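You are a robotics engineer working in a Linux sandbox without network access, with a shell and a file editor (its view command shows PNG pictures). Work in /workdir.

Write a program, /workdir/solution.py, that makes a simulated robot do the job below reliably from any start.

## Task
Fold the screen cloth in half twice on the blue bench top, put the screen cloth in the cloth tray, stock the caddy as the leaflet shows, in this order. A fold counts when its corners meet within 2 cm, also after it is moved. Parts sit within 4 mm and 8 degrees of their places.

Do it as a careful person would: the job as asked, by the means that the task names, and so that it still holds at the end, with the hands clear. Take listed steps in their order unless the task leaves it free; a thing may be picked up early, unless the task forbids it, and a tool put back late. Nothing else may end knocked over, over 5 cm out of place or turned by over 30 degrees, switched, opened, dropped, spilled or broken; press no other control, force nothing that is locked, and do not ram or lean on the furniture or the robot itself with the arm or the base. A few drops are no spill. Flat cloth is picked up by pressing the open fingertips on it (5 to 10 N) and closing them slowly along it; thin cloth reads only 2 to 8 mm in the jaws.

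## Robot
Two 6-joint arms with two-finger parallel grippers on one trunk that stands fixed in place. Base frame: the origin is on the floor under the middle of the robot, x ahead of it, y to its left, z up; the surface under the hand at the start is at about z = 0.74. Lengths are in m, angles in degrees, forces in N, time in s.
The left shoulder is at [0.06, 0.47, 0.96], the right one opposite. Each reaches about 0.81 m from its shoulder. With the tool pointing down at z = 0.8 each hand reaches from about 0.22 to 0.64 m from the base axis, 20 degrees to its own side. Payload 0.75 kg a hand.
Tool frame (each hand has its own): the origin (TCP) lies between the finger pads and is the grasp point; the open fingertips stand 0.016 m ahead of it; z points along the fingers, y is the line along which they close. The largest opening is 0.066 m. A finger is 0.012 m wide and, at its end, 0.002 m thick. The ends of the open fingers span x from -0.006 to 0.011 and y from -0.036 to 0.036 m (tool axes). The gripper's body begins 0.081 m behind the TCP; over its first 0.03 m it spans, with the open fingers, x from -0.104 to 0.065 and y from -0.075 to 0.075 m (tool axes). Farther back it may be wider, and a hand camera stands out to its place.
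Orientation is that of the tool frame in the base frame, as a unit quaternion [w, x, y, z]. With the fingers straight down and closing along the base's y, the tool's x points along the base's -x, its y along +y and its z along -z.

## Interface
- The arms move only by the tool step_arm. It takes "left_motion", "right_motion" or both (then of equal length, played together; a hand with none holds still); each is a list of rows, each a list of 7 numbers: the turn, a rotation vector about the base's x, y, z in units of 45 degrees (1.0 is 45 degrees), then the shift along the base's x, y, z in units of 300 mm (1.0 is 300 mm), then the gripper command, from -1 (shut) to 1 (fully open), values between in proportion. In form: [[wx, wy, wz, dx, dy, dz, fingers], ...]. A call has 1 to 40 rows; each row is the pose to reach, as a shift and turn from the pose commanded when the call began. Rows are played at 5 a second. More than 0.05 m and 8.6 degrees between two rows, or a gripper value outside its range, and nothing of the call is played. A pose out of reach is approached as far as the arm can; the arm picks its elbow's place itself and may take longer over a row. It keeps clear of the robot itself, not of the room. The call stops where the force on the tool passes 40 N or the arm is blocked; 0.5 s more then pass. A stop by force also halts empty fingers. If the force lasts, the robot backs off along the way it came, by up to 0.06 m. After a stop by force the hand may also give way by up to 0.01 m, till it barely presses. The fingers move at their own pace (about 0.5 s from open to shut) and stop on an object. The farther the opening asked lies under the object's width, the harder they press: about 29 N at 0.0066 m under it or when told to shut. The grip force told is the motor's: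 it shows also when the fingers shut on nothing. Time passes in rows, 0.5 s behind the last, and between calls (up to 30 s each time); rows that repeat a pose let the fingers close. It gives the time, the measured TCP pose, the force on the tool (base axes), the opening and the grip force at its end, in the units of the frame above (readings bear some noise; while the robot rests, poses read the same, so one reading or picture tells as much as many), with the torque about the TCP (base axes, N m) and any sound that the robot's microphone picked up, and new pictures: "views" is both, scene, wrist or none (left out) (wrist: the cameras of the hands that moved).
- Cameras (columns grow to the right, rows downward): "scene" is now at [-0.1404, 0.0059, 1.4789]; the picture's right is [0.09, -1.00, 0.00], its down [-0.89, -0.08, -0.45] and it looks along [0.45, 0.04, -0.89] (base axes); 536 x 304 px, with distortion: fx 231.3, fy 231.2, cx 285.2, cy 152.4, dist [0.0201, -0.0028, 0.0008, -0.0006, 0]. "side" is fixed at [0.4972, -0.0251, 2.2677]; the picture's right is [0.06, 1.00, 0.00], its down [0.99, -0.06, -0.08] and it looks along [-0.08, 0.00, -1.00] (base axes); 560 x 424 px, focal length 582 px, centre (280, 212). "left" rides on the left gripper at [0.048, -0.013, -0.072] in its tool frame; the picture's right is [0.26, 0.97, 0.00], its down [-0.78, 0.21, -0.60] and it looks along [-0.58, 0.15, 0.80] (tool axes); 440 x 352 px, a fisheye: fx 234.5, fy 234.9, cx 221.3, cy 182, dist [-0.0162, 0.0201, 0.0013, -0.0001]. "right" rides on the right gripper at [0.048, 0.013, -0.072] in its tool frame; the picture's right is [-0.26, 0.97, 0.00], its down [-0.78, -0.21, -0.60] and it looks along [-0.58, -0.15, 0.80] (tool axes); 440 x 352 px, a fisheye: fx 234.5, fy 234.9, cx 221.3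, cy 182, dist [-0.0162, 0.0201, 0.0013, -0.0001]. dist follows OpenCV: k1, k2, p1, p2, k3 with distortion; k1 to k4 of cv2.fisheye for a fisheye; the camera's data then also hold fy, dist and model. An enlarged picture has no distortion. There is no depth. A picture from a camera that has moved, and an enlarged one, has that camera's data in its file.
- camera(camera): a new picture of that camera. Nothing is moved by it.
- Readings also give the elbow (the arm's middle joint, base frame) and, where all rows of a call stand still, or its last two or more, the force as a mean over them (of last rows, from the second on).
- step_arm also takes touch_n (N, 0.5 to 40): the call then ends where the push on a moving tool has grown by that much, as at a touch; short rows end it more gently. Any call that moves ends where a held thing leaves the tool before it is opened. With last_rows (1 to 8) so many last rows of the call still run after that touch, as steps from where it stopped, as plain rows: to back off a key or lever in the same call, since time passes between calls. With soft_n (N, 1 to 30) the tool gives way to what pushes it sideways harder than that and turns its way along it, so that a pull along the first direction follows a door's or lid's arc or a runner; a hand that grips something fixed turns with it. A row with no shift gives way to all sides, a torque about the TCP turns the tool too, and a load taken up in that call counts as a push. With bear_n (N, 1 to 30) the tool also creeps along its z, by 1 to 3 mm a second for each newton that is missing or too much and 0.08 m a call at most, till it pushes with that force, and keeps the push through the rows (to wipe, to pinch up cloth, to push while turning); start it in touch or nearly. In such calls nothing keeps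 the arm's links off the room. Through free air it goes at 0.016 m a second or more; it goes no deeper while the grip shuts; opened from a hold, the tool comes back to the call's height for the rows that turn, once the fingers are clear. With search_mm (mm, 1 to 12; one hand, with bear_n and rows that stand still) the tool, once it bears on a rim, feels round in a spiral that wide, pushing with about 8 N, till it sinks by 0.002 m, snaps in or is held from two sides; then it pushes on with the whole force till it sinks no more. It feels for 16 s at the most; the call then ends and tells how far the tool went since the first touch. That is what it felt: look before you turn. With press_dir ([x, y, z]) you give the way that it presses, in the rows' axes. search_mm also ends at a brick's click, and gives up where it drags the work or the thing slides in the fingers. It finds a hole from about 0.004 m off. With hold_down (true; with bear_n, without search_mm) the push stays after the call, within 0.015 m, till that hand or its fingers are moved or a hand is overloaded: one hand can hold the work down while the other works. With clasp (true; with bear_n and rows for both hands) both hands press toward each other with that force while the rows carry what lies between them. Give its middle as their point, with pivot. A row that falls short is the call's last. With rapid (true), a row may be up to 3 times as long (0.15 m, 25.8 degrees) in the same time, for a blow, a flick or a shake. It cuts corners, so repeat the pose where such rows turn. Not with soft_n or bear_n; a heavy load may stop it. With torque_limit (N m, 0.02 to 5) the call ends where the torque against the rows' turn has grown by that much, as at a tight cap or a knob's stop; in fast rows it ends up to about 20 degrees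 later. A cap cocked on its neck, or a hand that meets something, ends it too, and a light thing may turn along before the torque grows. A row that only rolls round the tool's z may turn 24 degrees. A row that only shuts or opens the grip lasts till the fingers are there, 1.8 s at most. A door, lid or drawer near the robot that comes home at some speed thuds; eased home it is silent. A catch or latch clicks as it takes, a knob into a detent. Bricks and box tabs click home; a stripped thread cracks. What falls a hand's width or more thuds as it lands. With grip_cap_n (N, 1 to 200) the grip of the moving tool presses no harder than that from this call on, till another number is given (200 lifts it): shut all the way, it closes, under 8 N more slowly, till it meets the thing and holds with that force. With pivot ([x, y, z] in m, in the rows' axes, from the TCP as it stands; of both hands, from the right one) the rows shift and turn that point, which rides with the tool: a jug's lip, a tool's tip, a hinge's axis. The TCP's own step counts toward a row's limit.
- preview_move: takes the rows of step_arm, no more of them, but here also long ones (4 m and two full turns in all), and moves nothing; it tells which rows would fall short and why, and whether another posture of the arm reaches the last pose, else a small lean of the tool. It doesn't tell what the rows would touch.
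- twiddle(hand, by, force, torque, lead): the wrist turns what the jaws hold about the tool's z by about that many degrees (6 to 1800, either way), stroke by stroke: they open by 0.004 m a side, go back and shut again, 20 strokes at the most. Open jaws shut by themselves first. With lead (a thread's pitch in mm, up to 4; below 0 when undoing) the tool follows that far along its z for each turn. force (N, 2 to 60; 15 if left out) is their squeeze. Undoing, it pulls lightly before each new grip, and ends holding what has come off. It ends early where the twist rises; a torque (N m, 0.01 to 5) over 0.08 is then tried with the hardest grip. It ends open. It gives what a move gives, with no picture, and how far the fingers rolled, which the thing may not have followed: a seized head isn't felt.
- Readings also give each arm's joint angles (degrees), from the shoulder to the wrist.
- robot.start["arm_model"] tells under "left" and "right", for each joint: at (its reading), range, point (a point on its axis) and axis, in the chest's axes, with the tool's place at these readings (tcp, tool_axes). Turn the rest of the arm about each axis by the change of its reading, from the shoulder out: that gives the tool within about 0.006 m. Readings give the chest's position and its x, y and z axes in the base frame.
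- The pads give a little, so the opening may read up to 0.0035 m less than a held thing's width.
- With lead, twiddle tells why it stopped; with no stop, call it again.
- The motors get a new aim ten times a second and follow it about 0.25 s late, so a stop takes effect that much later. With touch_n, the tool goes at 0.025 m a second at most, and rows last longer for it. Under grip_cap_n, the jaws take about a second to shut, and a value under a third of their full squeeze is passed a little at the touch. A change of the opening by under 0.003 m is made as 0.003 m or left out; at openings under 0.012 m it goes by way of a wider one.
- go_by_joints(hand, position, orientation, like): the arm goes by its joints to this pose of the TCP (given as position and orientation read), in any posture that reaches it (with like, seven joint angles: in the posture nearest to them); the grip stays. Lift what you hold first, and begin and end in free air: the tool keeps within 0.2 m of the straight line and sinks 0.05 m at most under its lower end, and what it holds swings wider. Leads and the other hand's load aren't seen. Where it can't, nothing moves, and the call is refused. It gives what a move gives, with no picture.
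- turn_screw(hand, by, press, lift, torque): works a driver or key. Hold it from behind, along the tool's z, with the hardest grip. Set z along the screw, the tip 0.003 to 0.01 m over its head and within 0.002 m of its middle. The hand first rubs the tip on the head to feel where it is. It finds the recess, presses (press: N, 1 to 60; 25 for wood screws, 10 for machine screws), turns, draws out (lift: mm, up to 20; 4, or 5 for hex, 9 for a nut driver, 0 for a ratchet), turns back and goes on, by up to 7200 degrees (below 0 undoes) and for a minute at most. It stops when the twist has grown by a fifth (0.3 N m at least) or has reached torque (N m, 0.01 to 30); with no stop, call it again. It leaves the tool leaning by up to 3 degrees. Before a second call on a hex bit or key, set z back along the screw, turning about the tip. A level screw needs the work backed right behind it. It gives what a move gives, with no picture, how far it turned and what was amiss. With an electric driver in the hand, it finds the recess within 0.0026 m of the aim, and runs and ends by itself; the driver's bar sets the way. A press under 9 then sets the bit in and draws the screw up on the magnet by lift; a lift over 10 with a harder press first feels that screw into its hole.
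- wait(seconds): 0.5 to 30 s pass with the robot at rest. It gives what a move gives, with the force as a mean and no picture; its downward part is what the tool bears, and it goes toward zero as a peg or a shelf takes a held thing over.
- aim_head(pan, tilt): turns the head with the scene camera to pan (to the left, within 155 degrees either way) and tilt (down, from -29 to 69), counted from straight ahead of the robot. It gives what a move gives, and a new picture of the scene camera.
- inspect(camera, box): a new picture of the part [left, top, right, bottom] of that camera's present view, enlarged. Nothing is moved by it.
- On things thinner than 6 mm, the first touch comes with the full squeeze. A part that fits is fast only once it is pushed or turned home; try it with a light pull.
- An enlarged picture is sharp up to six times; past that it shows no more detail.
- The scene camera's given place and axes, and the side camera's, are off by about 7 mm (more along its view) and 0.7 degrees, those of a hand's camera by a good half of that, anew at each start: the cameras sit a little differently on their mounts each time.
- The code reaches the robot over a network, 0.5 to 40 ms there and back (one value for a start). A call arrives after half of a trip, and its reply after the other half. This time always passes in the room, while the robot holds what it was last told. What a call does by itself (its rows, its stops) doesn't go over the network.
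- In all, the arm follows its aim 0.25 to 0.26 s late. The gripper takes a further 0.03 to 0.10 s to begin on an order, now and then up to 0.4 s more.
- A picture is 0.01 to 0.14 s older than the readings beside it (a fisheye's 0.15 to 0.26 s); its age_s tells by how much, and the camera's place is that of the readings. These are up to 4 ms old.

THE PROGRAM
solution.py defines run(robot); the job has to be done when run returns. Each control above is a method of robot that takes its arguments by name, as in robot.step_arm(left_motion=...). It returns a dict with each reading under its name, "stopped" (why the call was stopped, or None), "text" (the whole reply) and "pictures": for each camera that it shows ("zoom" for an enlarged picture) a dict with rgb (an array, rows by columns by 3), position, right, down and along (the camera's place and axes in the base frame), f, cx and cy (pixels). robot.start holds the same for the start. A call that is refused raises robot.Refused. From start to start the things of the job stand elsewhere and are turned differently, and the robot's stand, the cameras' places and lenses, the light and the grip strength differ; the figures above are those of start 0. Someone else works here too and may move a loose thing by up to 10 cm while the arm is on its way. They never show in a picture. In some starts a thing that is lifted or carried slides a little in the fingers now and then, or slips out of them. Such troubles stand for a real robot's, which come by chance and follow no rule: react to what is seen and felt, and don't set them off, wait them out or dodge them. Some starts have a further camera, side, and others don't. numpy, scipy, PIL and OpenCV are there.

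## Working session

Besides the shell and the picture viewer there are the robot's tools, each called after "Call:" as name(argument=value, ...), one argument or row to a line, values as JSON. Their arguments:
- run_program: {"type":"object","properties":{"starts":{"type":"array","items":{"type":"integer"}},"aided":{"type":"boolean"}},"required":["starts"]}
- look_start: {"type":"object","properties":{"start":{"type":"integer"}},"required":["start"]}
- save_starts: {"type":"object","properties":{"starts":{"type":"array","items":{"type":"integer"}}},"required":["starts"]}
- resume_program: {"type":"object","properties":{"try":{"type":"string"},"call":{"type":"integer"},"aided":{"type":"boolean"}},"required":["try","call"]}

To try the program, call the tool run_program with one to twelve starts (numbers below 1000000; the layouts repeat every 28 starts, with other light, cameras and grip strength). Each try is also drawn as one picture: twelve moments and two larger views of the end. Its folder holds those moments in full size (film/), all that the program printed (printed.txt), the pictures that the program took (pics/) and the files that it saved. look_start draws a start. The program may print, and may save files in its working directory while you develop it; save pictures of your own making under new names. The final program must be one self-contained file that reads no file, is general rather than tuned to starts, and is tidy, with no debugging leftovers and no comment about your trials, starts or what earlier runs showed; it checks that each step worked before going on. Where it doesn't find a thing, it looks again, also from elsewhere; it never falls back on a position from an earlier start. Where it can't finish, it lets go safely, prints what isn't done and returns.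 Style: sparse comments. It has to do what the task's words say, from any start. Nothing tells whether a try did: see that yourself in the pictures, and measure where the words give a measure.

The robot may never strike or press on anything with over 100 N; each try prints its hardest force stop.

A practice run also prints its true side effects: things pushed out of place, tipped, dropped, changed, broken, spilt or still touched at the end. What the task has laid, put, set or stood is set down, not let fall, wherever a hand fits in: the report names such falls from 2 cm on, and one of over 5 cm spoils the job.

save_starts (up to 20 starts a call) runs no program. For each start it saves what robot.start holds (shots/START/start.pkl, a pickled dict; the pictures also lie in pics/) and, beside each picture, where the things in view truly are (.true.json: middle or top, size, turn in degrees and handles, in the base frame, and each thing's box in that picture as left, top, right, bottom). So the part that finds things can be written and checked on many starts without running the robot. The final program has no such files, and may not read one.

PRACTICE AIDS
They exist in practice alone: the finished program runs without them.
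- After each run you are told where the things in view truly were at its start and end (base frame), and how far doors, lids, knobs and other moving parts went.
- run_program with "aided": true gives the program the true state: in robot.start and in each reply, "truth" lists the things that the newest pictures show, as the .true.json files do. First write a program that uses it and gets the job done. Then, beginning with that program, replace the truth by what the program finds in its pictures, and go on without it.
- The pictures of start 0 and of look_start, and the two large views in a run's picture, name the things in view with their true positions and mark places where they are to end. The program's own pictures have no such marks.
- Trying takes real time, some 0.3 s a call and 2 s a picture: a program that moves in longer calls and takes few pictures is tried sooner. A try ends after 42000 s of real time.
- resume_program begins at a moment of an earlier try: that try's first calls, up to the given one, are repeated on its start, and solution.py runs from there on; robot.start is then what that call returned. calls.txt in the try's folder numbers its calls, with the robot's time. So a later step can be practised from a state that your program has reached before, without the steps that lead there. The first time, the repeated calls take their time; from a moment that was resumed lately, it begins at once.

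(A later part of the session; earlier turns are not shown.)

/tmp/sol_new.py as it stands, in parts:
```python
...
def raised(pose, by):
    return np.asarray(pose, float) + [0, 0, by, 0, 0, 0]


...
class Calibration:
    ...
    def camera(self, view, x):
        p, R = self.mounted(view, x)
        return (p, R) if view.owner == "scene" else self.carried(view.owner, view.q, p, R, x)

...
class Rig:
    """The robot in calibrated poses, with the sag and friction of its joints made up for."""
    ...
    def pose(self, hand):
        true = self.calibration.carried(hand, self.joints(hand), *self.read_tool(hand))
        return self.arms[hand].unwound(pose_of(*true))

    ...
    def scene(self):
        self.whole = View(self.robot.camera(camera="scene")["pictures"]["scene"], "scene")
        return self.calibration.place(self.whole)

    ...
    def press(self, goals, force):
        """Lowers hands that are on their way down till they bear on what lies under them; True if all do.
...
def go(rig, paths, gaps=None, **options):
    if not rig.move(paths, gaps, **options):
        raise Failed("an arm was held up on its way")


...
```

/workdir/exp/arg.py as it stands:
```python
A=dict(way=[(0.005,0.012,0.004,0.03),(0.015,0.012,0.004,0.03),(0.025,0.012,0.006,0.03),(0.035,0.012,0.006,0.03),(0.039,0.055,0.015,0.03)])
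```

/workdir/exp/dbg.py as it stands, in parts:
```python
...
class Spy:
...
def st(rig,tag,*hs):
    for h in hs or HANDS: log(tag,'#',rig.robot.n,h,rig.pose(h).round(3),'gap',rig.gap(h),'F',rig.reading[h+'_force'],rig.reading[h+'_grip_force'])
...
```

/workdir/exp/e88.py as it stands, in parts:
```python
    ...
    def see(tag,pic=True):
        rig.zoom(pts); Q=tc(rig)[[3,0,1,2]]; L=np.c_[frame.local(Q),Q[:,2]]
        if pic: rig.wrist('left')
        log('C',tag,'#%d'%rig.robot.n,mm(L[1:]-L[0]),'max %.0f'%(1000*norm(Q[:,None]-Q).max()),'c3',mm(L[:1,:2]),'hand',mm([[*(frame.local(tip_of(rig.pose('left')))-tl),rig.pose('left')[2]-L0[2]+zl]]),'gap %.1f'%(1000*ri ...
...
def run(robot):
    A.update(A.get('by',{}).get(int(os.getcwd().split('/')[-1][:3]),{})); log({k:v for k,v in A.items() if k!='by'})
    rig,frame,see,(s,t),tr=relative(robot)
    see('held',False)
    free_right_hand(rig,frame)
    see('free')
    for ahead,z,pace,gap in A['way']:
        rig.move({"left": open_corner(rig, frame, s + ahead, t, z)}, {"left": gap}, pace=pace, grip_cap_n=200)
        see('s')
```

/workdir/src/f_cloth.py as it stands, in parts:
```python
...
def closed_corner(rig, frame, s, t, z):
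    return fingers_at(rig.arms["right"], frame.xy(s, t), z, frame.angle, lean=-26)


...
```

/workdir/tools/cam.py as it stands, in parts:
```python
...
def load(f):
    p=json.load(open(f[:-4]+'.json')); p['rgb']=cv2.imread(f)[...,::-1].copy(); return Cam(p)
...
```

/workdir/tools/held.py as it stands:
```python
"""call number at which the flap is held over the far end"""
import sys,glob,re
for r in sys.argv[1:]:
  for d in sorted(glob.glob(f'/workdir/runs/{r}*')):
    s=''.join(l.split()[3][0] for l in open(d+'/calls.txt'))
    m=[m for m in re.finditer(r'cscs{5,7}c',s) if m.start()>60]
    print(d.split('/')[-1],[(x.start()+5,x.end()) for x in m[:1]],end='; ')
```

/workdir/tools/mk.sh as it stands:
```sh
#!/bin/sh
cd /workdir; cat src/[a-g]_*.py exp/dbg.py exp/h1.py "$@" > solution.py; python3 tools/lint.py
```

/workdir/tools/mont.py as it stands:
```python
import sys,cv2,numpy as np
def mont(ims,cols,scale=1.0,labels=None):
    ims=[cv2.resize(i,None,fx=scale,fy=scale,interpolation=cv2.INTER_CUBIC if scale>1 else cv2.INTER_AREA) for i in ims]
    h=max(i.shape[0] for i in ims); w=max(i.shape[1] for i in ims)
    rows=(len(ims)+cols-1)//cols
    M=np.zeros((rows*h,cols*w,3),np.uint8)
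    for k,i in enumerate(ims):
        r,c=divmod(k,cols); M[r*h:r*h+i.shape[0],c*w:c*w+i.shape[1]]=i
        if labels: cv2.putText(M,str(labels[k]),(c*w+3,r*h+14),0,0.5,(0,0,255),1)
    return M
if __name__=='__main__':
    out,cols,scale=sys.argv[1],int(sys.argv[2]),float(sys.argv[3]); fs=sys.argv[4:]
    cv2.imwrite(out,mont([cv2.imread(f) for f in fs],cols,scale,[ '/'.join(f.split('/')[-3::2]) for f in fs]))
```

Call:
resume_program(
  try="301_start597",
  call=73,
  aided=true,
)

```text
start 597: the program crashed; ended at 131 s after 0 calls; force stops 0; side effects: cs cloth is still touched; picture: runs/302_start597/film.png
truly, at the start (base frame, m): screen cloth middle [0.484, 0.059, 0.741], its own corners [[0.342, 0.216, 0.741], [0.327, -0.082, 0.741], [0.625, -0.092, 0.742], [0.638, 0.196, 0.741]], 100% lying open; blue bench top top [0.585, 0.025, 0.74], turned -90.0 degrees; cloth tray inside top [0.435, 0.36, 0.744], turned -90.0 degrees; cleaning caddy middle [0.507, -0.409, 0.754], turned -89.0 degrees; solvent bottle middle [0.352, -0.357, 0.793], turned -1.0 degrees; screen spray middle [0.339, -0.222, 0.794], turned 50.0 degrees; finger cot tube middle [0.291, -0.343, 0.775], turned -10.0 degrees; air blower middle [0.602, -0.226, 0.794], turned 103.0 degrees; swab tube middle [0.274, -0.485, 0.783], turned -42.0 degrees; lens brush middle [0.284, -0.113, 0.78], turned 97.0 degrees; inspection torch middle [0.351, -0.512, 0.782], turned 6.0 degrees; sticker tub middle [0.36, -0.142, 0.769], turned -89.0 degrees; leaflet middle [0.771, -0.227, 0.873], turned -97.0 degrees; cloth tray middle [0.435, 0.36, 0.752], turned -90.0 degrees
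truly, at the end (base frame, m): screen cloth middle [0.504, 0.086, 0.747], its own corners [[0.576, 0.153, 0.744], [0.539, 0.146, 0.781], [0.537, 0.147, 0.75], [0.571, 0.149, 0.742]], 23% lying open; blue bench top top [0.585, 0.025, 0.74], turned -90.0 degrees; cloth tray inside top [0.435, 0.36, 0.744], turned -90.0 degrees; cleaning caddy middle [0.507, -0.409, 0.754], turned -89.0 degrees; solvent bottle middle [0.352, -0.357, 0.793], turned -1.0 degrees; screen spray middle [0.339, -0.222, 0.794], turned 50.0 degrees; finger cot tube middle [0.291, -0.343, 0.775], turned -10.0 degrees; air blower middle [0.602, -0.226, 0.794], turned 103.0 degrees; swab tube middle [0.274, -0.485, 0.783], turned -42.0 degrees; lens brush middle [0.284, -0.113, 0.78], turned 97.0 degrees; inspection torch middle [0.351, -0.512, 0.782], turned 6.0 degrees; sticker tub middle [0.36, -0.142, 0.769], turned -89.0 degrees; cloth tray middle [0.435, 0.36, 0.752], turned -90.0 degrees; pack of surface wipes middle [0.855, 0.225, 0.766], turned -93.0 degrees; leaflet middle [0.771, -0.227, 0.873], turned -97.0 degrees
Traceback (most recent call last):
  File "solution.py", line 1996, in run
    rig,frame,see,(s,t),tr=relative(robot)
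                           ~~~~~~~~^^^^^^^
  File "solution.py", line 1978, in relative
    rig=Rig(Spy(robot)); rig.whole=None; rig.scene()
  File "solution.py", line 1954, in _init
    def _init(self,robot): _ri(self,robot); RIG[0]=self
                           ~~~^^^^^^^^^^^^
  File "solution.py", line 324, in __init__
    self.whole, self.head = View(robot.start["pictures"]["scene"], "scene"), None
                                 ~~~~~~~~~~~~~~~~~~~~~~~^^^^^^^^^
KeyError: 'scene'
```

```bash
cd /workdir; cat runs/302_*/log.txt; python3 tools/mont.py /tmp/z.png 3 1.4 runs/302_*/s_*l.png
```

```text
{'way': [(0.005, 0.012, 0.004, 0.03), (0.015, 0.012, 0.004, 0.03), (0.025, 0.012, 0.006, 0.03), (0.035, 0.012, 0.006, 0.03), (0.039, 0.055, 0.015, 0.03)]}[ WARN:0@0.014] global loadsave.cpp:275 findDecoder imread_('runs/302_*/s_*l.png'): can't open/read file: check file path/integrity
Traceback (most recent call last):
  File "/workdir/tools/mont.py", line 13, in <module>
    cv2.imwrite(out,mont([cv2.imread(f) for f in fs],cols,scale,[ '/'.join(f.split('/')[-3::2]) for f in fs]))
                    ~~~~^^^^^^^^^^^^^^^^^^^^^^^^^^^^^^^^^^^^^^^^^^^^^^^^^^^^^^^^^^^^^^^^^^^^^^^^^^^^^^^^^^^^^
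  File "/workdir/tools/mont.py", line 3, in mont
    ims=[cv2.resize(i,None,fx=scale,fy=scale,interpolation=cv2.INTER_CUBIC if scale>1 else cv2.INTER_AREA) for i in ims]
         ~~~~~~~~~~^^^^^^^^^^^^^^^^^^^^^^^^^^^^^^^^^^^^^^^^^^^^^^^^^^^^^^^^^^^^^^^^^^^^^^^^^^^^^^^^^^^^^^^
cv2.error: OpenCV(4.12.0) /io/opencv/modules/imgproc/src/resize.cpp:4208: error: (-215:Assertion failed) !ssize.empty() in function 'resize'
```

View /tmp/z.png

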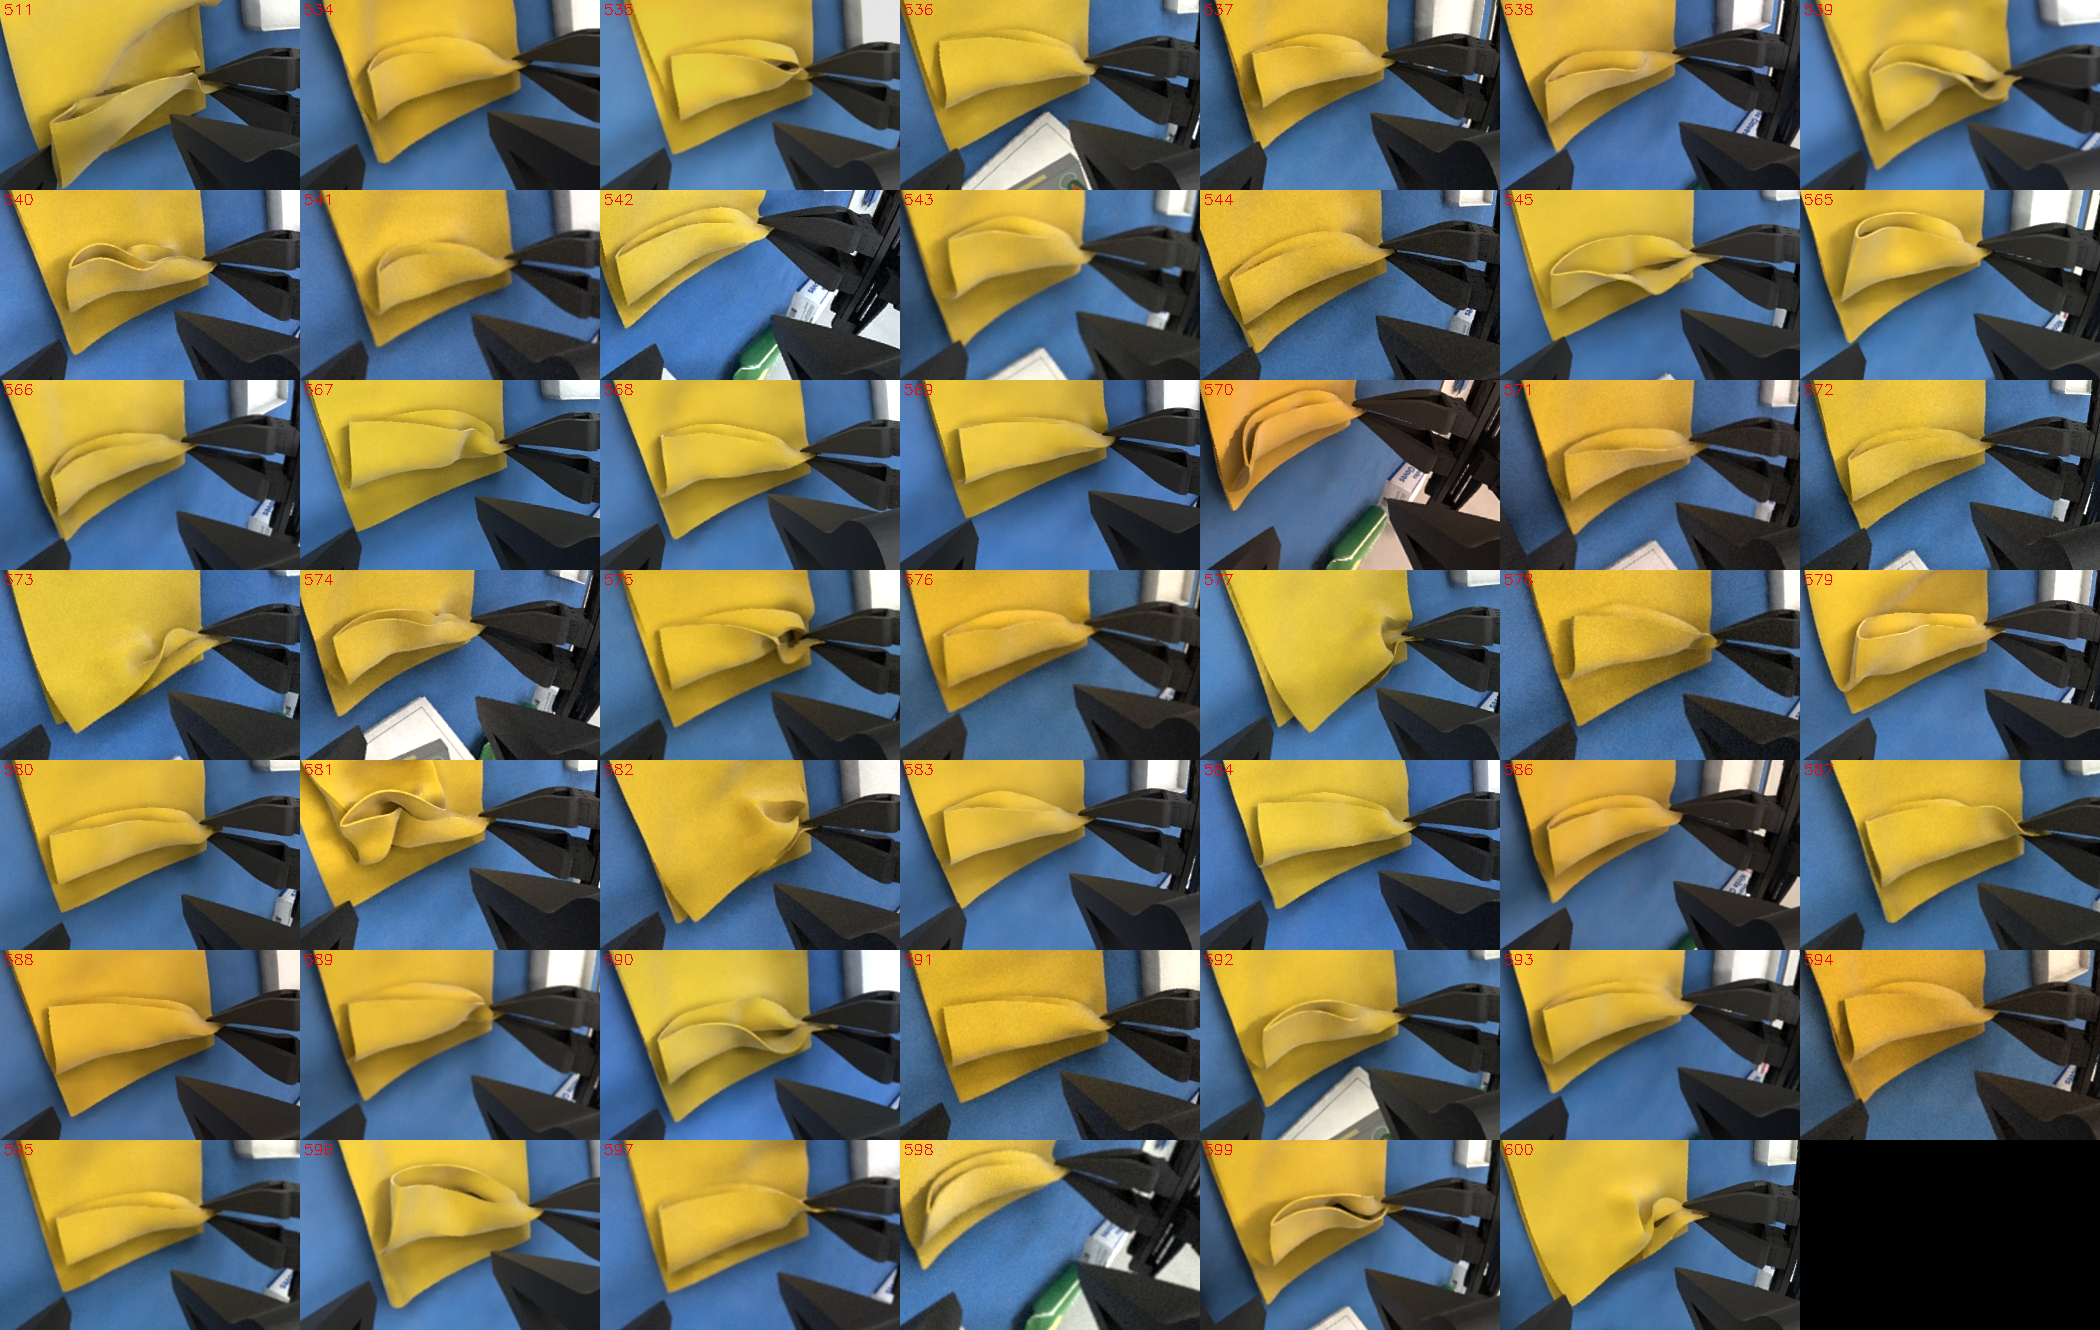

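```bash
cd /workdir && python3 - <<'EOF'
s=open('exp/e88.py').read()
s=s.replace("    rig=Rig(Spy(robot)); rig.whole=None; rig.scene()\n","    spy=Spy(robot); spy.start={**pickle.load(open('/workdir/shots/0/start.pkl','rb')),**robot.start,'pictures':spy.camera(camera='scene')['pictures']}; rig=Rig(spy)\n")
open('exp/e88.py','w').write(s)
EOF
tools/mk.sh exp/e88.py exp/arg.py
```

```text
(no output)
```

Call:
resume_program(
  try="301_start597",
  call=73,
  aided=true,
)

```text
start 597: the program ran to its end; ended at 142 s after 24 calls; force stops 0; side effects: none; picture: runs/303_start597/film.png
truly, at the start (base frame, m): screen cloth middle [0.484, 0.059, 0.741], its own corners [[0.342, 0.216, 0.741], [0.327, -0.082, 0.741], [0.625, -0.092, 0.742], [0.638, 0.196, 0.741]], 100% lying open; blue bench top top [0.585, 0.025, 0.74], turned -90.0 degrees; cloth tray inside top [0.435, 0.36, 0.744], turned -90.0 degrees; cleaning caddy middle [0.507, -0.409, 0.754], turned -89.0 degrees; solvent bottle middle [0.352, -0.357, 0.793], turned -1.0 degrees; screen spray middle [0.339, -0.222, 0.794], turned 50.0 degrees; finger cot tube middle [0.291, -0.343, 0.775], turned -10.0 degrees; air blower middle [0.602, -0.226, 0.794], turned 103.0 degrees; swab tube middle [0.274, -0.485, 0.783], turned -42.0 degrees; lens brush middle [0.284, -0.113, 0.78], turned 97.0 degrees; inspection torch middle [0.351, -0.512, 0.782], turned 6.0 degrees; sticker tub middle [0.36, -0.142, 0.769], turned -89.0 degrees; leaflet middle [0.771, -0.227, 0.873], turned -97.0 degrees; cloth tray middle [0.435, 0.36, 0.752], turned -90.0 degrees
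truly, at the end (base frame, m): screen cloth middle [0.504, 0.087, 0.746], its own corners [[0.576, 0.153, 0.743], [0.556, 0.151, 0.781], [0.543, 0.152, 0.751], [0.571, 0.149, 0.741]], 24% lying open; blue bench top top [0.585, 0.025, 0.74], turned -90.0 degrees; cloth tray inside top [0.435, 0.36, 0.744], turned -90.0 degrees; cleaning caddy middle [0.507, -0.409, 0.754], turned -89.0 degrees; solvent bottle middle [0.352, -0.357, 0.793], turned -1.0 degrees; screen spray middle [0.339, -0.222, 0.794], turned 50.0 degrees; finger cot tube middle [0.291, -0.343, 0.775], turned -10.0 degrees; air blower middle [0.602, -0.226, 0.794], turned 103.0 degrees; swab tube middle [0.274, -0.485, 0.783], turned -42.0 degrees; lens brush middle [0.284, -0.113, 0.78], turned 97.0 degrees; inspection torch middle [0.351, -0.512, 0.782], turned 6.0 degrees; sticker tub middle [0.36, -0.142, 0.769], turned -89.0 degrees; cloth tray middle [0.435, 0.36, 0.752], turned -90.0 degrees; pack of surface wipes middle [0.855, 0.225, 0.766], turned -93.0 degrees; leaflet middle [0.771, -0.227, 0.873], turned -97.0 degrees; box of nitrile gloves middle [0.845, 0.495, 0.773], turned -88.0 degrees
```

```bash
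cd /workdir; cat runs/303_*/log.txt; rm -f /tmp/z.png; python3 tools/mont.py /tmp/z.png 3 1.4 runs/303_*/s_*l.png
```

```text
{'way': [(0.005, 0.012, 0.004, 0.03), (0.015, 0.012, 0.004, 0.03), (0.025, 0.012, 0.006, 0.03), (0.035, 0.012, 0.006, 0.03), (0.039, 0.055, 0.015, 0.03)]}
C held #3 (5 4 2) (-32 -3 39) (-34 -2 8) max 53 c3 (0 0) hand (0 0 12) gap 3.0
N cling #7 0.0 0.0
C free #9 (5 4 2) (-32 -3 40) (-33 -3 8) max 53 c3 (0 0) hand (1 0 12) gap 3.0
C s #12 (5 4 2) (-37 2 40) (-42 2 6) max 57 c3 (0 0) hand (6 1 11) gap 30.0
C s #15 (5 4 2) (-24 2 40) (-31 1 7) max 48 c3 (0 0) hand (15 0 11) gap 30.0
C s #18 (5 4 2) (-4 2 36) (-20 2 8) max 36 c3 (0 0) hand (25 1 11) gap 30.0
C s #21 (5 4 2) (12 -1 29) (-8 1 9) max 31 c3 (0 0) hand (36 1 12) gap 30.0
C s #24 (5 4 2) (-15 2 40) (-28 3 10) max 43 c3 (0 0) hand (41 1 56) gap 30.0
```

View /tmp/z.png

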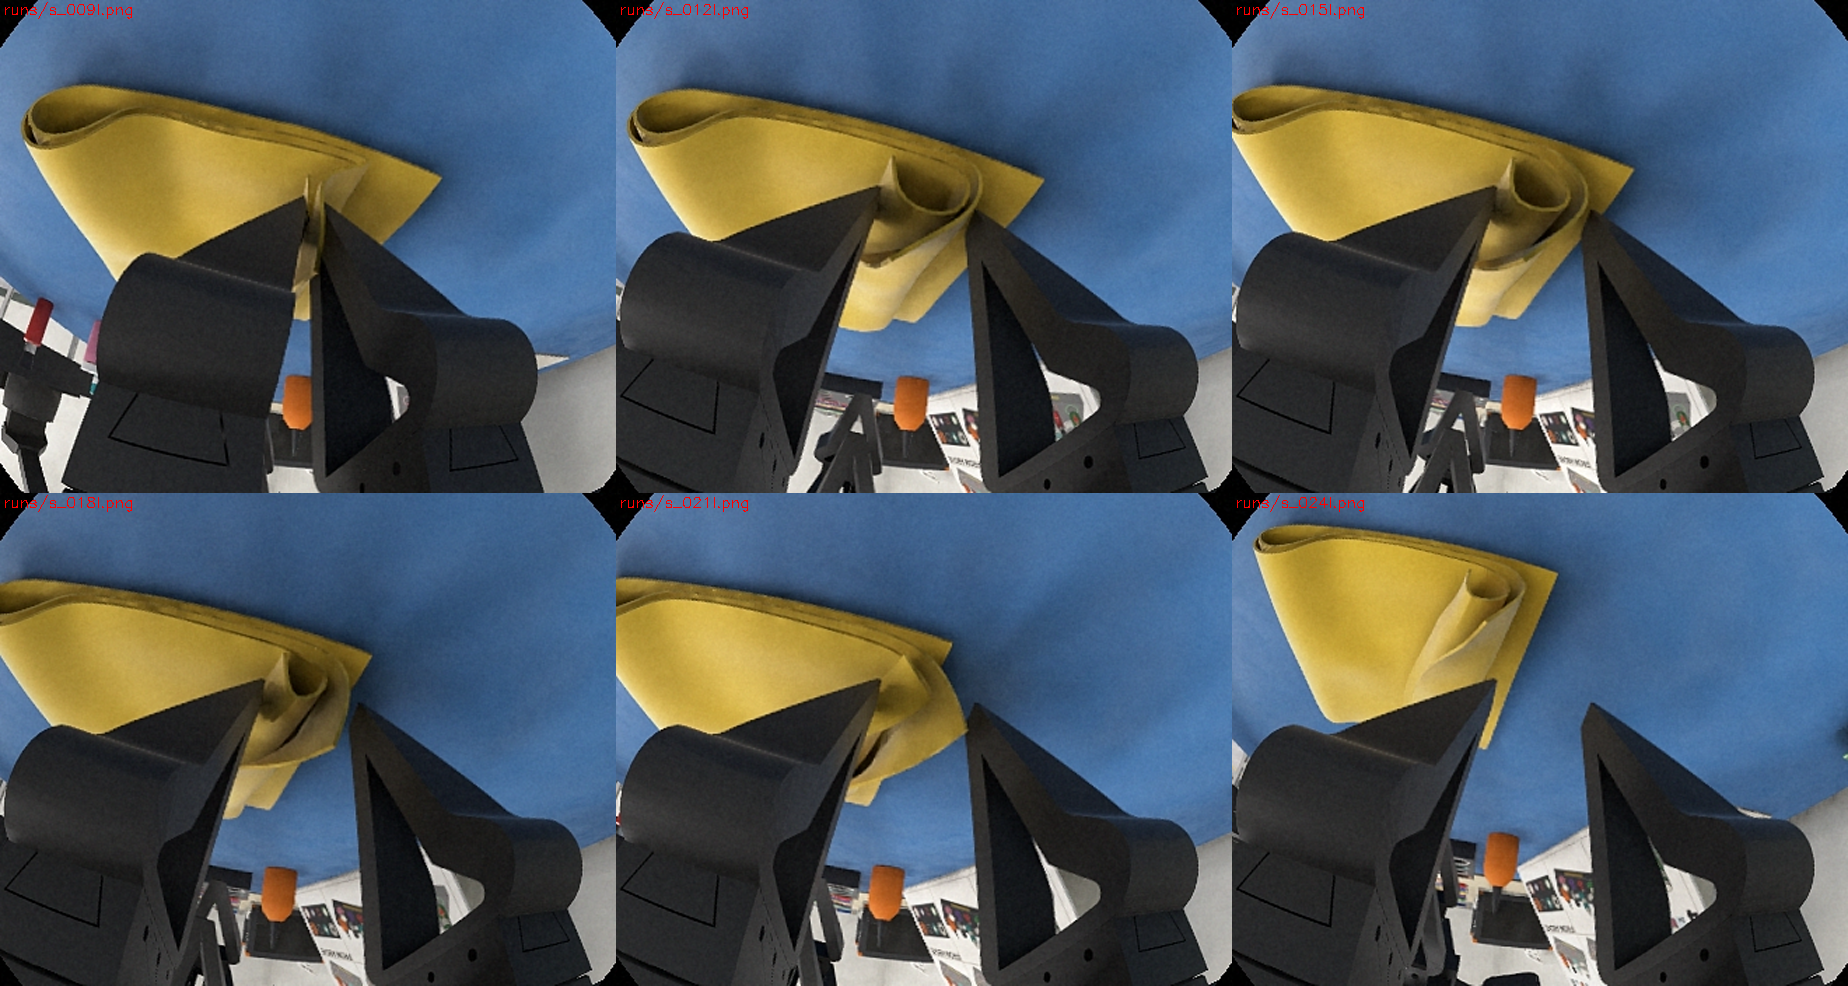

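```bash
cd /workdir; echo "A=dict(way=[(0.015,0.012,0.004,0.03),(0.035,0.012,0.006,0.03),(0.045,0.012,0.006,0.03),(0.055,0.012,0.006,0.03),(0.065,0.012,0.006,0.03),(0.069,0.055,0.015,0.03)])" > exp/arg.py; sed -i "s/    see('free')/    see('free',False)/" exp/e88.py; tools/mk.sh exp/e88.py exp/arg.py
```

```text
(no output)
```

Call:
resume_program(
  try="301_start597",
  call=73,
  aided=true,
)

```text
start 597: the program ran to its end; ended at 144 s after 26 calls; force stops 0; side effects: none; picture: runs/304_start597/film.png
truly, at the start (base frame, m): screen cloth middle [0.484, 0.059, 0.741], its own corners [[0.342, 0.216, 0.741], [0.327, -0.082, 0.741], [0.625, -0.092, 0.742], [0.638, 0.196, 0.741]], 100% lying open; blue bench top top [0.585, 0.025, 0.74], turned -90.0 degrees; cloth tray inside top [0.435, 0.36, 0.744], turned -90.0 degrees; cleaning caddy middle [0.507, -0.409, 0.754], turned -89.0 degrees; solvent bottle middle [0.352, -0.357, 0.793], turned -1.0 degrees; screen spray middle [0.339, -0.222, 0.794], turned 50.0 degrees; finger cot tube middle [0.291, -0.343, 0.775], turned -10.0 degrees; air blower middle [0.602, -0.226, 0.794], turned 103.0 degrees; swab tube middle [0.274, -0.485, 0.783], turned -42.0 degrees; lens brush middle [0.284, -0.113, 0.78], turned 97.0 degrees; inspection torch middle [0.351, -0.512, 0.782], turned 6.0 degrees; sticker tub middle [0.36, -0.142, 0.769], turned -89.0 degrees; leaflet middle [0.771, -0.227, 0.873], turned -97.0 degrees; cloth tray middle [0.435, 0.36, 0.752], turned -90.0 degrees
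truly, at the end (base frame, m): screen cloth middle [0.511, 0.086, 0.744], its own corners [[0.576, 0.153, 0.743], [0.598, 0.148, 0.741], [0.583, 0.146, 0.761], [0.571, 0.149, 0.741]], 28% lying open; blue bench top top [0.585, 0.025, 0.74], turned -90.0 degrees; cloth tray inside top [0.435, 0.36, 0.744], turned -90.0 degrees; cleaning caddy middle [0.507, -0.409, 0.754], turned -89.0 degrees; solvent bottle middle [0.352, -0.357, 0.793], turned -1.0 degrees; screen spray middle [0.339, -0.222, 0.794], turned 50.0 degrees; finger cot tube middle [0.291, -0.343, 0.775], turned -10.0 degrees; air blower middle [0.602, -0.226, 0.794], turned 103.0 degrees; swab tube middle [0.274, -0.485, 0.783], turned -42.0 degrees; lens brush middle [0.284, -0.113, 0.78], turned 97.0 degrees; inspection torch middle [0.351, -0.512, 0.782], turned 6.0 degrees; sticker tub middle [0.36, -0.142, 0.769], turned -89.0 degrees; pack of surface wipes middle [0.855, 0.225, 0.766], turned -93.0 degrees; cloth tray middle [0.435, 0.36, 0.752], turned -90.0 degrees; leaflet middle [0.771, -0.227, 0.873], turned -97.0 degrees; box of nitrile gloves middle [0.845, 0.495, 0.773], turned -88.0 degrees
```

```bash
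cd /workdir; cat runs/304_*/log.txt; rm -f /tmp/z.png; python3 tools/mont.py /tmp/z.png 3 1.0 runs/304_*/s_*l.png
```

```text
{'way': [(0.015, 0.012, 0.004, 0.03), (0.035, 0.012, 0.006, 0.03), (0.045, 0.012, 0.006, 0.03), (0.055, 0.012, 0.006, 0.03), (0.065, 0.012, 0.006, 0.03), (0.069, 0.055, 0.015, 0.03)]}
C held #3 (5 4 2) (-32 -3 39) (-34 -2 8) max 53 c3 (0 0) hand (0 0 12) gap 3.0
N cling #7 0.0 0.0
C free #8 (5 4 2) (-32 -3 40) (-33 -3 8) max 53 c3 (0 0) hand (1 0 12) gap 3.0
C s #11 (5 4 2) (-21 2 40) (-32 3 6) max 46 c3 (0 0) hand (15 1 11) gap 30.0
C s #14 (5 4 2) (14 -2 28) (-7 2 8) max 31 c3 (0 0) hand (35 1 11) gap 30.0
C s #17 (5 4 2) (26 -2 13) (-1 0 7) max 29 c3 (0 0) hand (46 1 12) gap 30.0
C s #20 (5 4 2) (27 -1 0) (0 -3 13) max 30 c3 (0 0) hand (56 0 12) gap 30.0
C s #23 (5 4 2) (27 -1 0) (5 -4 19) max 29 c3 (0 0) hand (61 2 14) gap 30.0
C s #26 (5 4 2) (27 -1 0) (12 -3 20) max 27 c3 (0 0) hand (61 6 56) gap 30.0
```

View /tmp/z.png

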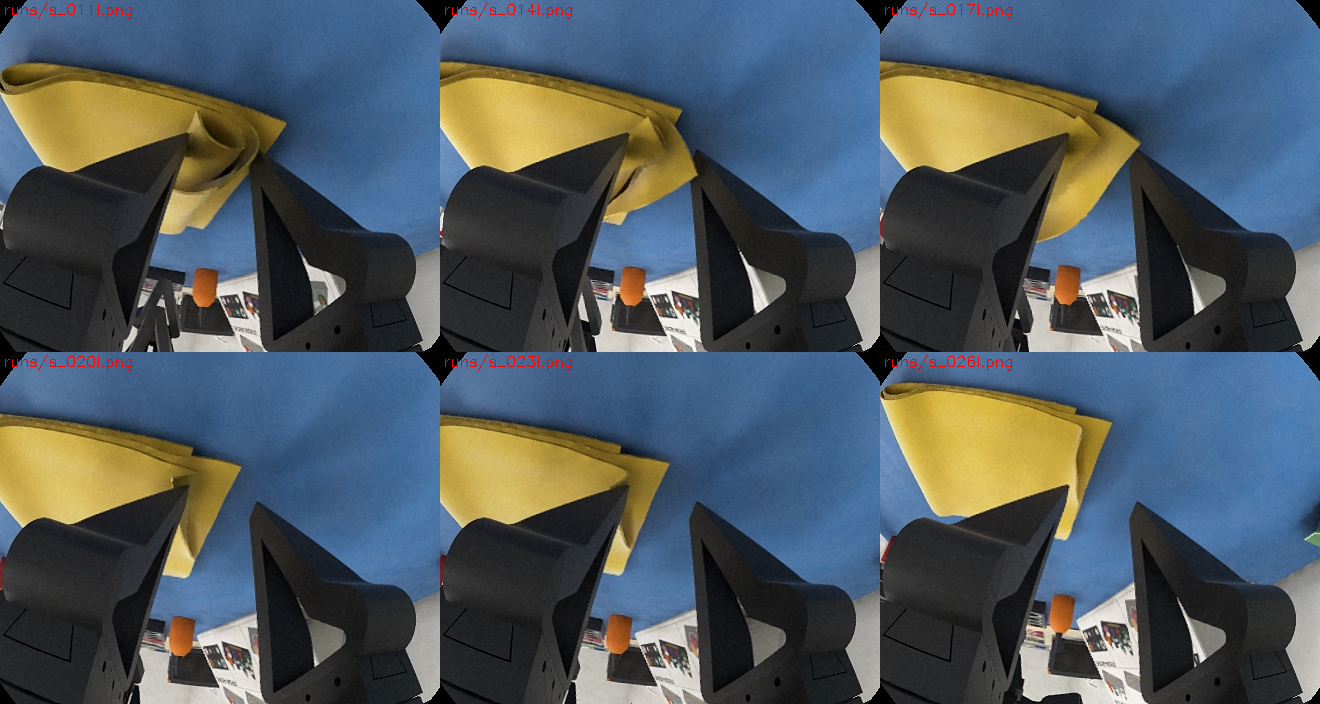

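```bash
cd /workdir && python3 - <<'EOF'
s=open('exp/e88.py').read()
s=s.replace("    for ahead,z,pace,gap in A['way']:","""    if A.get('pin'):
        ps,pt=A['pin']
        go(rig,{'right':[closed_corner(rig,frame,s+ps,t+pt,0.06)]},{'right':0.0})
        go(rig,{'right':[closed_corner(rig,frame,s+ps,t+pt,z) for z in (0.03,0.012)]},pace=0.008)
        if A.get('unroll'):
            see('down')
            go(rig,{'right':[closed_corner(rig,frame,s+A['unroll'],t+pt,0.012),closed_corner(rig,frame,s+A['unroll'],t+pt,0.05)]},pace=0.008)
        else: rig.press({'right':closed_corner(rig,frame,s+ps,t+pt,0.004)},3)
        see('pin'); st(rig,'pin','right')
    for ahead,z,pace,gap in A['way']:""")
s+="""    if A.get('pin') and not A.get('unroll'): go(rig,{'right':raised(rig.pose('right'),0.05)},pace=0.01); see('up')
"""
open('exp/e88.py','w').write(s)
EOF
echo "A=dict(way=[(0.015,0.012,0.004,0.03),(0.035,0.012,0.006,0.03),(0.05,0.012,0.006,0.03),(0.054,0.055,0.015,0.03)],by={305:dict(pin=(-0.05,-0.065)),306:dict(pin=(-0.05,-0.1),unroll=0.02,way=[(0.015,0.012,0.004,0.03),(0.035,0.012,0.006,0.03),(0.039,0.055,0.015,0.03)])})" > exp/arg.py; tools/mk.sh exp/e88.py exp/arg.py
```

```text
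(no output)
```

Call:
resume_program(
  try="301_start597",
  call=73,
  aided=true,
)

```text
start 597: the program ran to its end; ended at 154 s after 35 calls; force stops 0; side effects: none; picture: runs/305_start597/film.png
truly, at the start (base frame, m): screen cloth middle [0.484, 0.059, 0.741], its own corners [[0.342, 0.216, 0.741], [0.327, -0.082, 0.741], [0.625, -0.092, 0.742], [0.638, 0.196, 0.741]], 100% lying open; blue bench top top [0.585, 0.025, 0.74], turned -90.0 degrees; cloth tray inside top [0.435, 0.36, 0.744], turned -90.0 degrees; cleaning caddy middle [0.507, -0.409, 0.754], turned -89.0 degrees; solvent bottle middle [0.352, -0.357, 0.793], turned -1.0 degrees; screen spray middle [0.339, -0.222, 0.794], turned 50.0 degrees; finger cot tube middle [0.291, -0.343, 0.775], turned -10.0 degrees; air blower middle [0.602, -0.226, 0.794], turned 103.0 degrees; swab tube middle [0.274, -0.485, 0.783], turned -42.0 degrees; lens brush middle [0.284, -0.113, 0.78], turned 97.0 degrees; inspection torch middle [0.351, -0.512, 0.782], turned 6.0 degrees; sticker tub middle [0.36, -0.142, 0.769], turned -89.0 degrees; leaflet middle [0.771, -0.227, 0.873], turned -97.0 degrees; cloth tray middle [0.435, 0.36, 0.752], turned -90.0 degrees
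truly, at the end (base frame, m): screen cloth middle [0.511, 0.087, 0.744], its own corners [[0.577, 0.153, 0.743], [0.598, 0.149, 0.741], [0.586, 0.148, 0.759], [0.572, 0.149, 0.741]], 28% lying open; blue bench top top [0.585, 0.025, 0.74], turned -90.0 degrees; cloth tray inside top [0.435, 0.36, 0.744], turned -90.0 degrees; cleaning caddy middle [0.507, -0.409, 0.754], turned -89.0 degrees; solvent bottle middle [0.352, -0.357, 0.793], turned -1.0 degrees; screen spray middle [0.339, -0.222, 0.794], turned 50.0 degrees; finger cot tube middle [0.291, -0.343, 0.775], turned -10.0 degrees; air blower middle [0.602, -0.226, 0.794], turned 103.0 degrees; swab tube middle [0.274, -0.485, 0.783], turned -42.0 degrees; lens brush middle [0.284, -0.113, 0.78], turned 97.0 degrees; inspection torch middle [0.351, -0.512, 0.782], turned 6.0 degrees; sticker tub middle [0.36, -0.142, 0.769], turned -89.0 degrees; pack of surface wipes middle [0.855, 0.225, 0.766], turned -93.0 degrees; cloth tray middle [0.435, 0.36, 0.752], turned -90.0 degrees; leaflet middle [0.771, -0.227, 0.873], turned -97.0 degrees; box of nitrile gloves middle [0.845, 0.495, 0.773], turned -88.0 degrees
```

Call:
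resume_program(
  try="301_start597",
  call=73,
  aided=true,
)

```text
start 597: the program ran to its end; ended at 148 s after 24 calls; force stops 0; side effects: none; picture: runs/306_start597/film.png
truly, at the start (base frame, m): screen cloth middle [0.484, 0.059, 0.741], its own corners [[0.342, 0.216, 0.741], [0.327, -0.082, 0.741], [0.625, -0.092, 0.742], [0.638, 0.196, 0.741]], 100% lying open; blue bench top top [0.585, 0.025, 0.74], turned -90.0 degrees; cloth tray inside top [0.435, 0.36, 0.744], turned -90.0 degrees; cleaning caddy middle [0.507, -0.409, 0.754], turned -89.0 degrees; solvent bottle middle [0.352, -0.357, 0.793], turned -1.0 degrees; screen spray middle [0.339, -0.222, 0.794], turned 50.0 degrees; finger cot tube middle [0.291, -0.343, 0.775], turned -10.0 degrees; air blower middle [0.602, -0.226, 0.794], turned 103.0 degrees; swab tube middle [0.274, -0.485, 0.783], turned -42.0 degrees; lens brush middle [0.284, -0.113, 0.78], turned 97.0 degrees; inspection torch middle [0.351, -0.512, 0.782], turned 6.0 degrees; sticker tub middle [0.36, -0.142, 0.769], turned -89.0 degrees; leaflet middle [0.771, -0.227, 0.873], turned -97.0 degrees; cloth tray middle [0.435, 0.36, 0.752], turned -90.0 degrees
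truly, at the end (base frame, m): screen cloth middle [0.505, 0.087, 0.746], its own corners [[0.577, 0.153, 0.743], [0.557, 0.15, 0.782], [0.544, 0.152, 0.752], [0.572, 0.149, 0.741]], 24% lying open; blue bench top top [0.585, 0.025, 0.74], turned -90.0 degrees; cloth tray inside top [0.435, 0.36, 0.744], turned -90.0 degrees; cleaning caddy middle [0.507, -0.409, 0.754], turned -89.0 degrees; solvent bottle middle [0.352, -0.357, 0.793], turned -1.0 degrees; screen spray middle [0.339, -0.222, 0.794], turned 50.0 degrees; finger cot tube middle [0.291, -0.343, 0.775], turned -10.0 degrees; air blower middle [0.602, -0.226, 0.794], turned 103.0 degrees; swab tube middle [0.274, -0.485, 0.783], turned -42.0 degrees; lens brush middle [0.284, -0.113, 0.78], turned 97.0 degrees; inspection torch middle [0.351, -0.512, 0.782], turned 6.0 degrees; sticker tub middle [0.36, -0.142, 0.769], turned -89.0 degrees; cloth tray middle [0.435, 0.36, 0.752], turned -90.0 degrees; pack of surface wipes middle [0.855, 0.225, 0.766], turned -93.0 degrees; leaflet middle [0.771, -0.227, 0.873], turned -97.0 degrees; box of nitrile gloves middle [0.845, 0.495, 0.773], turned -88.0 degrees
```

```bash
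cd /workdir; cat runs/30[56]_*/log.txt; rm -f /tmp/z.png; python3 tools/mont.py /tmp/z.png 4 1.0 runs/30[56]_*/s_*l.png
```

```text
{'way': [(0.015, 0.012, 0.004, 0.03), (0.035, 0.012, 0.006, 0.03), (0.05, 0.012, 0.006, 0.03), (0.054, 0.055, 0.015, 0.03)], 'pin': (-0.05, -0.065)}
C held #3 (5 4 2) (-32 -3 39) (-34 -2 8) max 53 c3 (0 0) hand (0 0 12) gap 3.0
N cling #7 0.0 0.0
C free #8 (5 4 2) (-32 -3 40) (-33 -3 8) max 53 c3 (0 0) hand (1 0 12) gap 3.0
C pin #20 (5 4 2) (-32 -3 39) (-34 -2 7) max 53 c3 (1 0) hand (2 0 12) gap 3.0
pin # 20 right [ 0.491  0.063  0.763 -4.95   5.704 33.447] gap 0.0 F [0.0, 0.6, 7.8] 20.8
C s #23 (5 4 2) (-26 2 41) (-31 2 7) max 50 c3 (1 0) hand (15 1 11) gap 30.0
C s #26 (5 4 2) (11 -1 29) (-9 2 8) max 31 c3 (1 0) hand (36 1 11) gap 30.0
C s #29 (5 4 2) (26 -1 0) (-2 -1 7) max 29 c3 (1 0) hand (50 -0 13) gap 30.0
C s #32 (5 4 2) (26 0 0) (14 -1 18) max 26 c3 (1 0) hand (57 1 56) gap 30.0
C up #35 (5 4 2) (26 0 0) (14 -1 18) max 26 c3 (1 0) hand (57 1 57) gap 30.0
{'way': [(0.015, 0.012, 0.004, 0.03), (0.035, 0.012, 0.006, 0.03), (0.039, 0.055, 0.015, 0.03)], 'pin': (-0.05, -0.1), 'unroll': 0.02}
C held #3 (5 4 2) (-32 -3 39) (-34 -2 8) max 53 c3 (0 0) hand (0 0 12) gap 3.0
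N cling #7 0.0 0.0
C free #8 (5 4 2) (-32 -3 40) (-33 -3 8) max 53 c3 (0 0) hand (1 0 12) gap 3.0
C down #12 (5 4 2) (-32 -3 39) (-34 -2 8) max 53 c3 (1 0) hand (2 -0 12) gap 3.0
C pin #15 (5 4 2) (-32 -3 39) (-34 -2 8) max 53 c3 (1 0) hand (2 0 12) gap 3.0
pin # 15 right [ 0.549  0.015  0.814 -4.698  6.369 33.825] gap 0.0 F [24.0, 20.2, -4.9] 20.7
C s #18 (5 4 2) (-28 1 41) (-33 1 7) max 51 c3 (1 0) hand (15 0 11) gap 30.0
C s #21 (5 4 2) (9 -1 31) (-9 1 9) max 32 c3 (1 0) hand (36 1 12) gap 30.0
C s #24 (5 4 2) (-15 1 41) (-28 3 11) max 44 c3 (1 0) hand (40 1 55) gap 30.0
```

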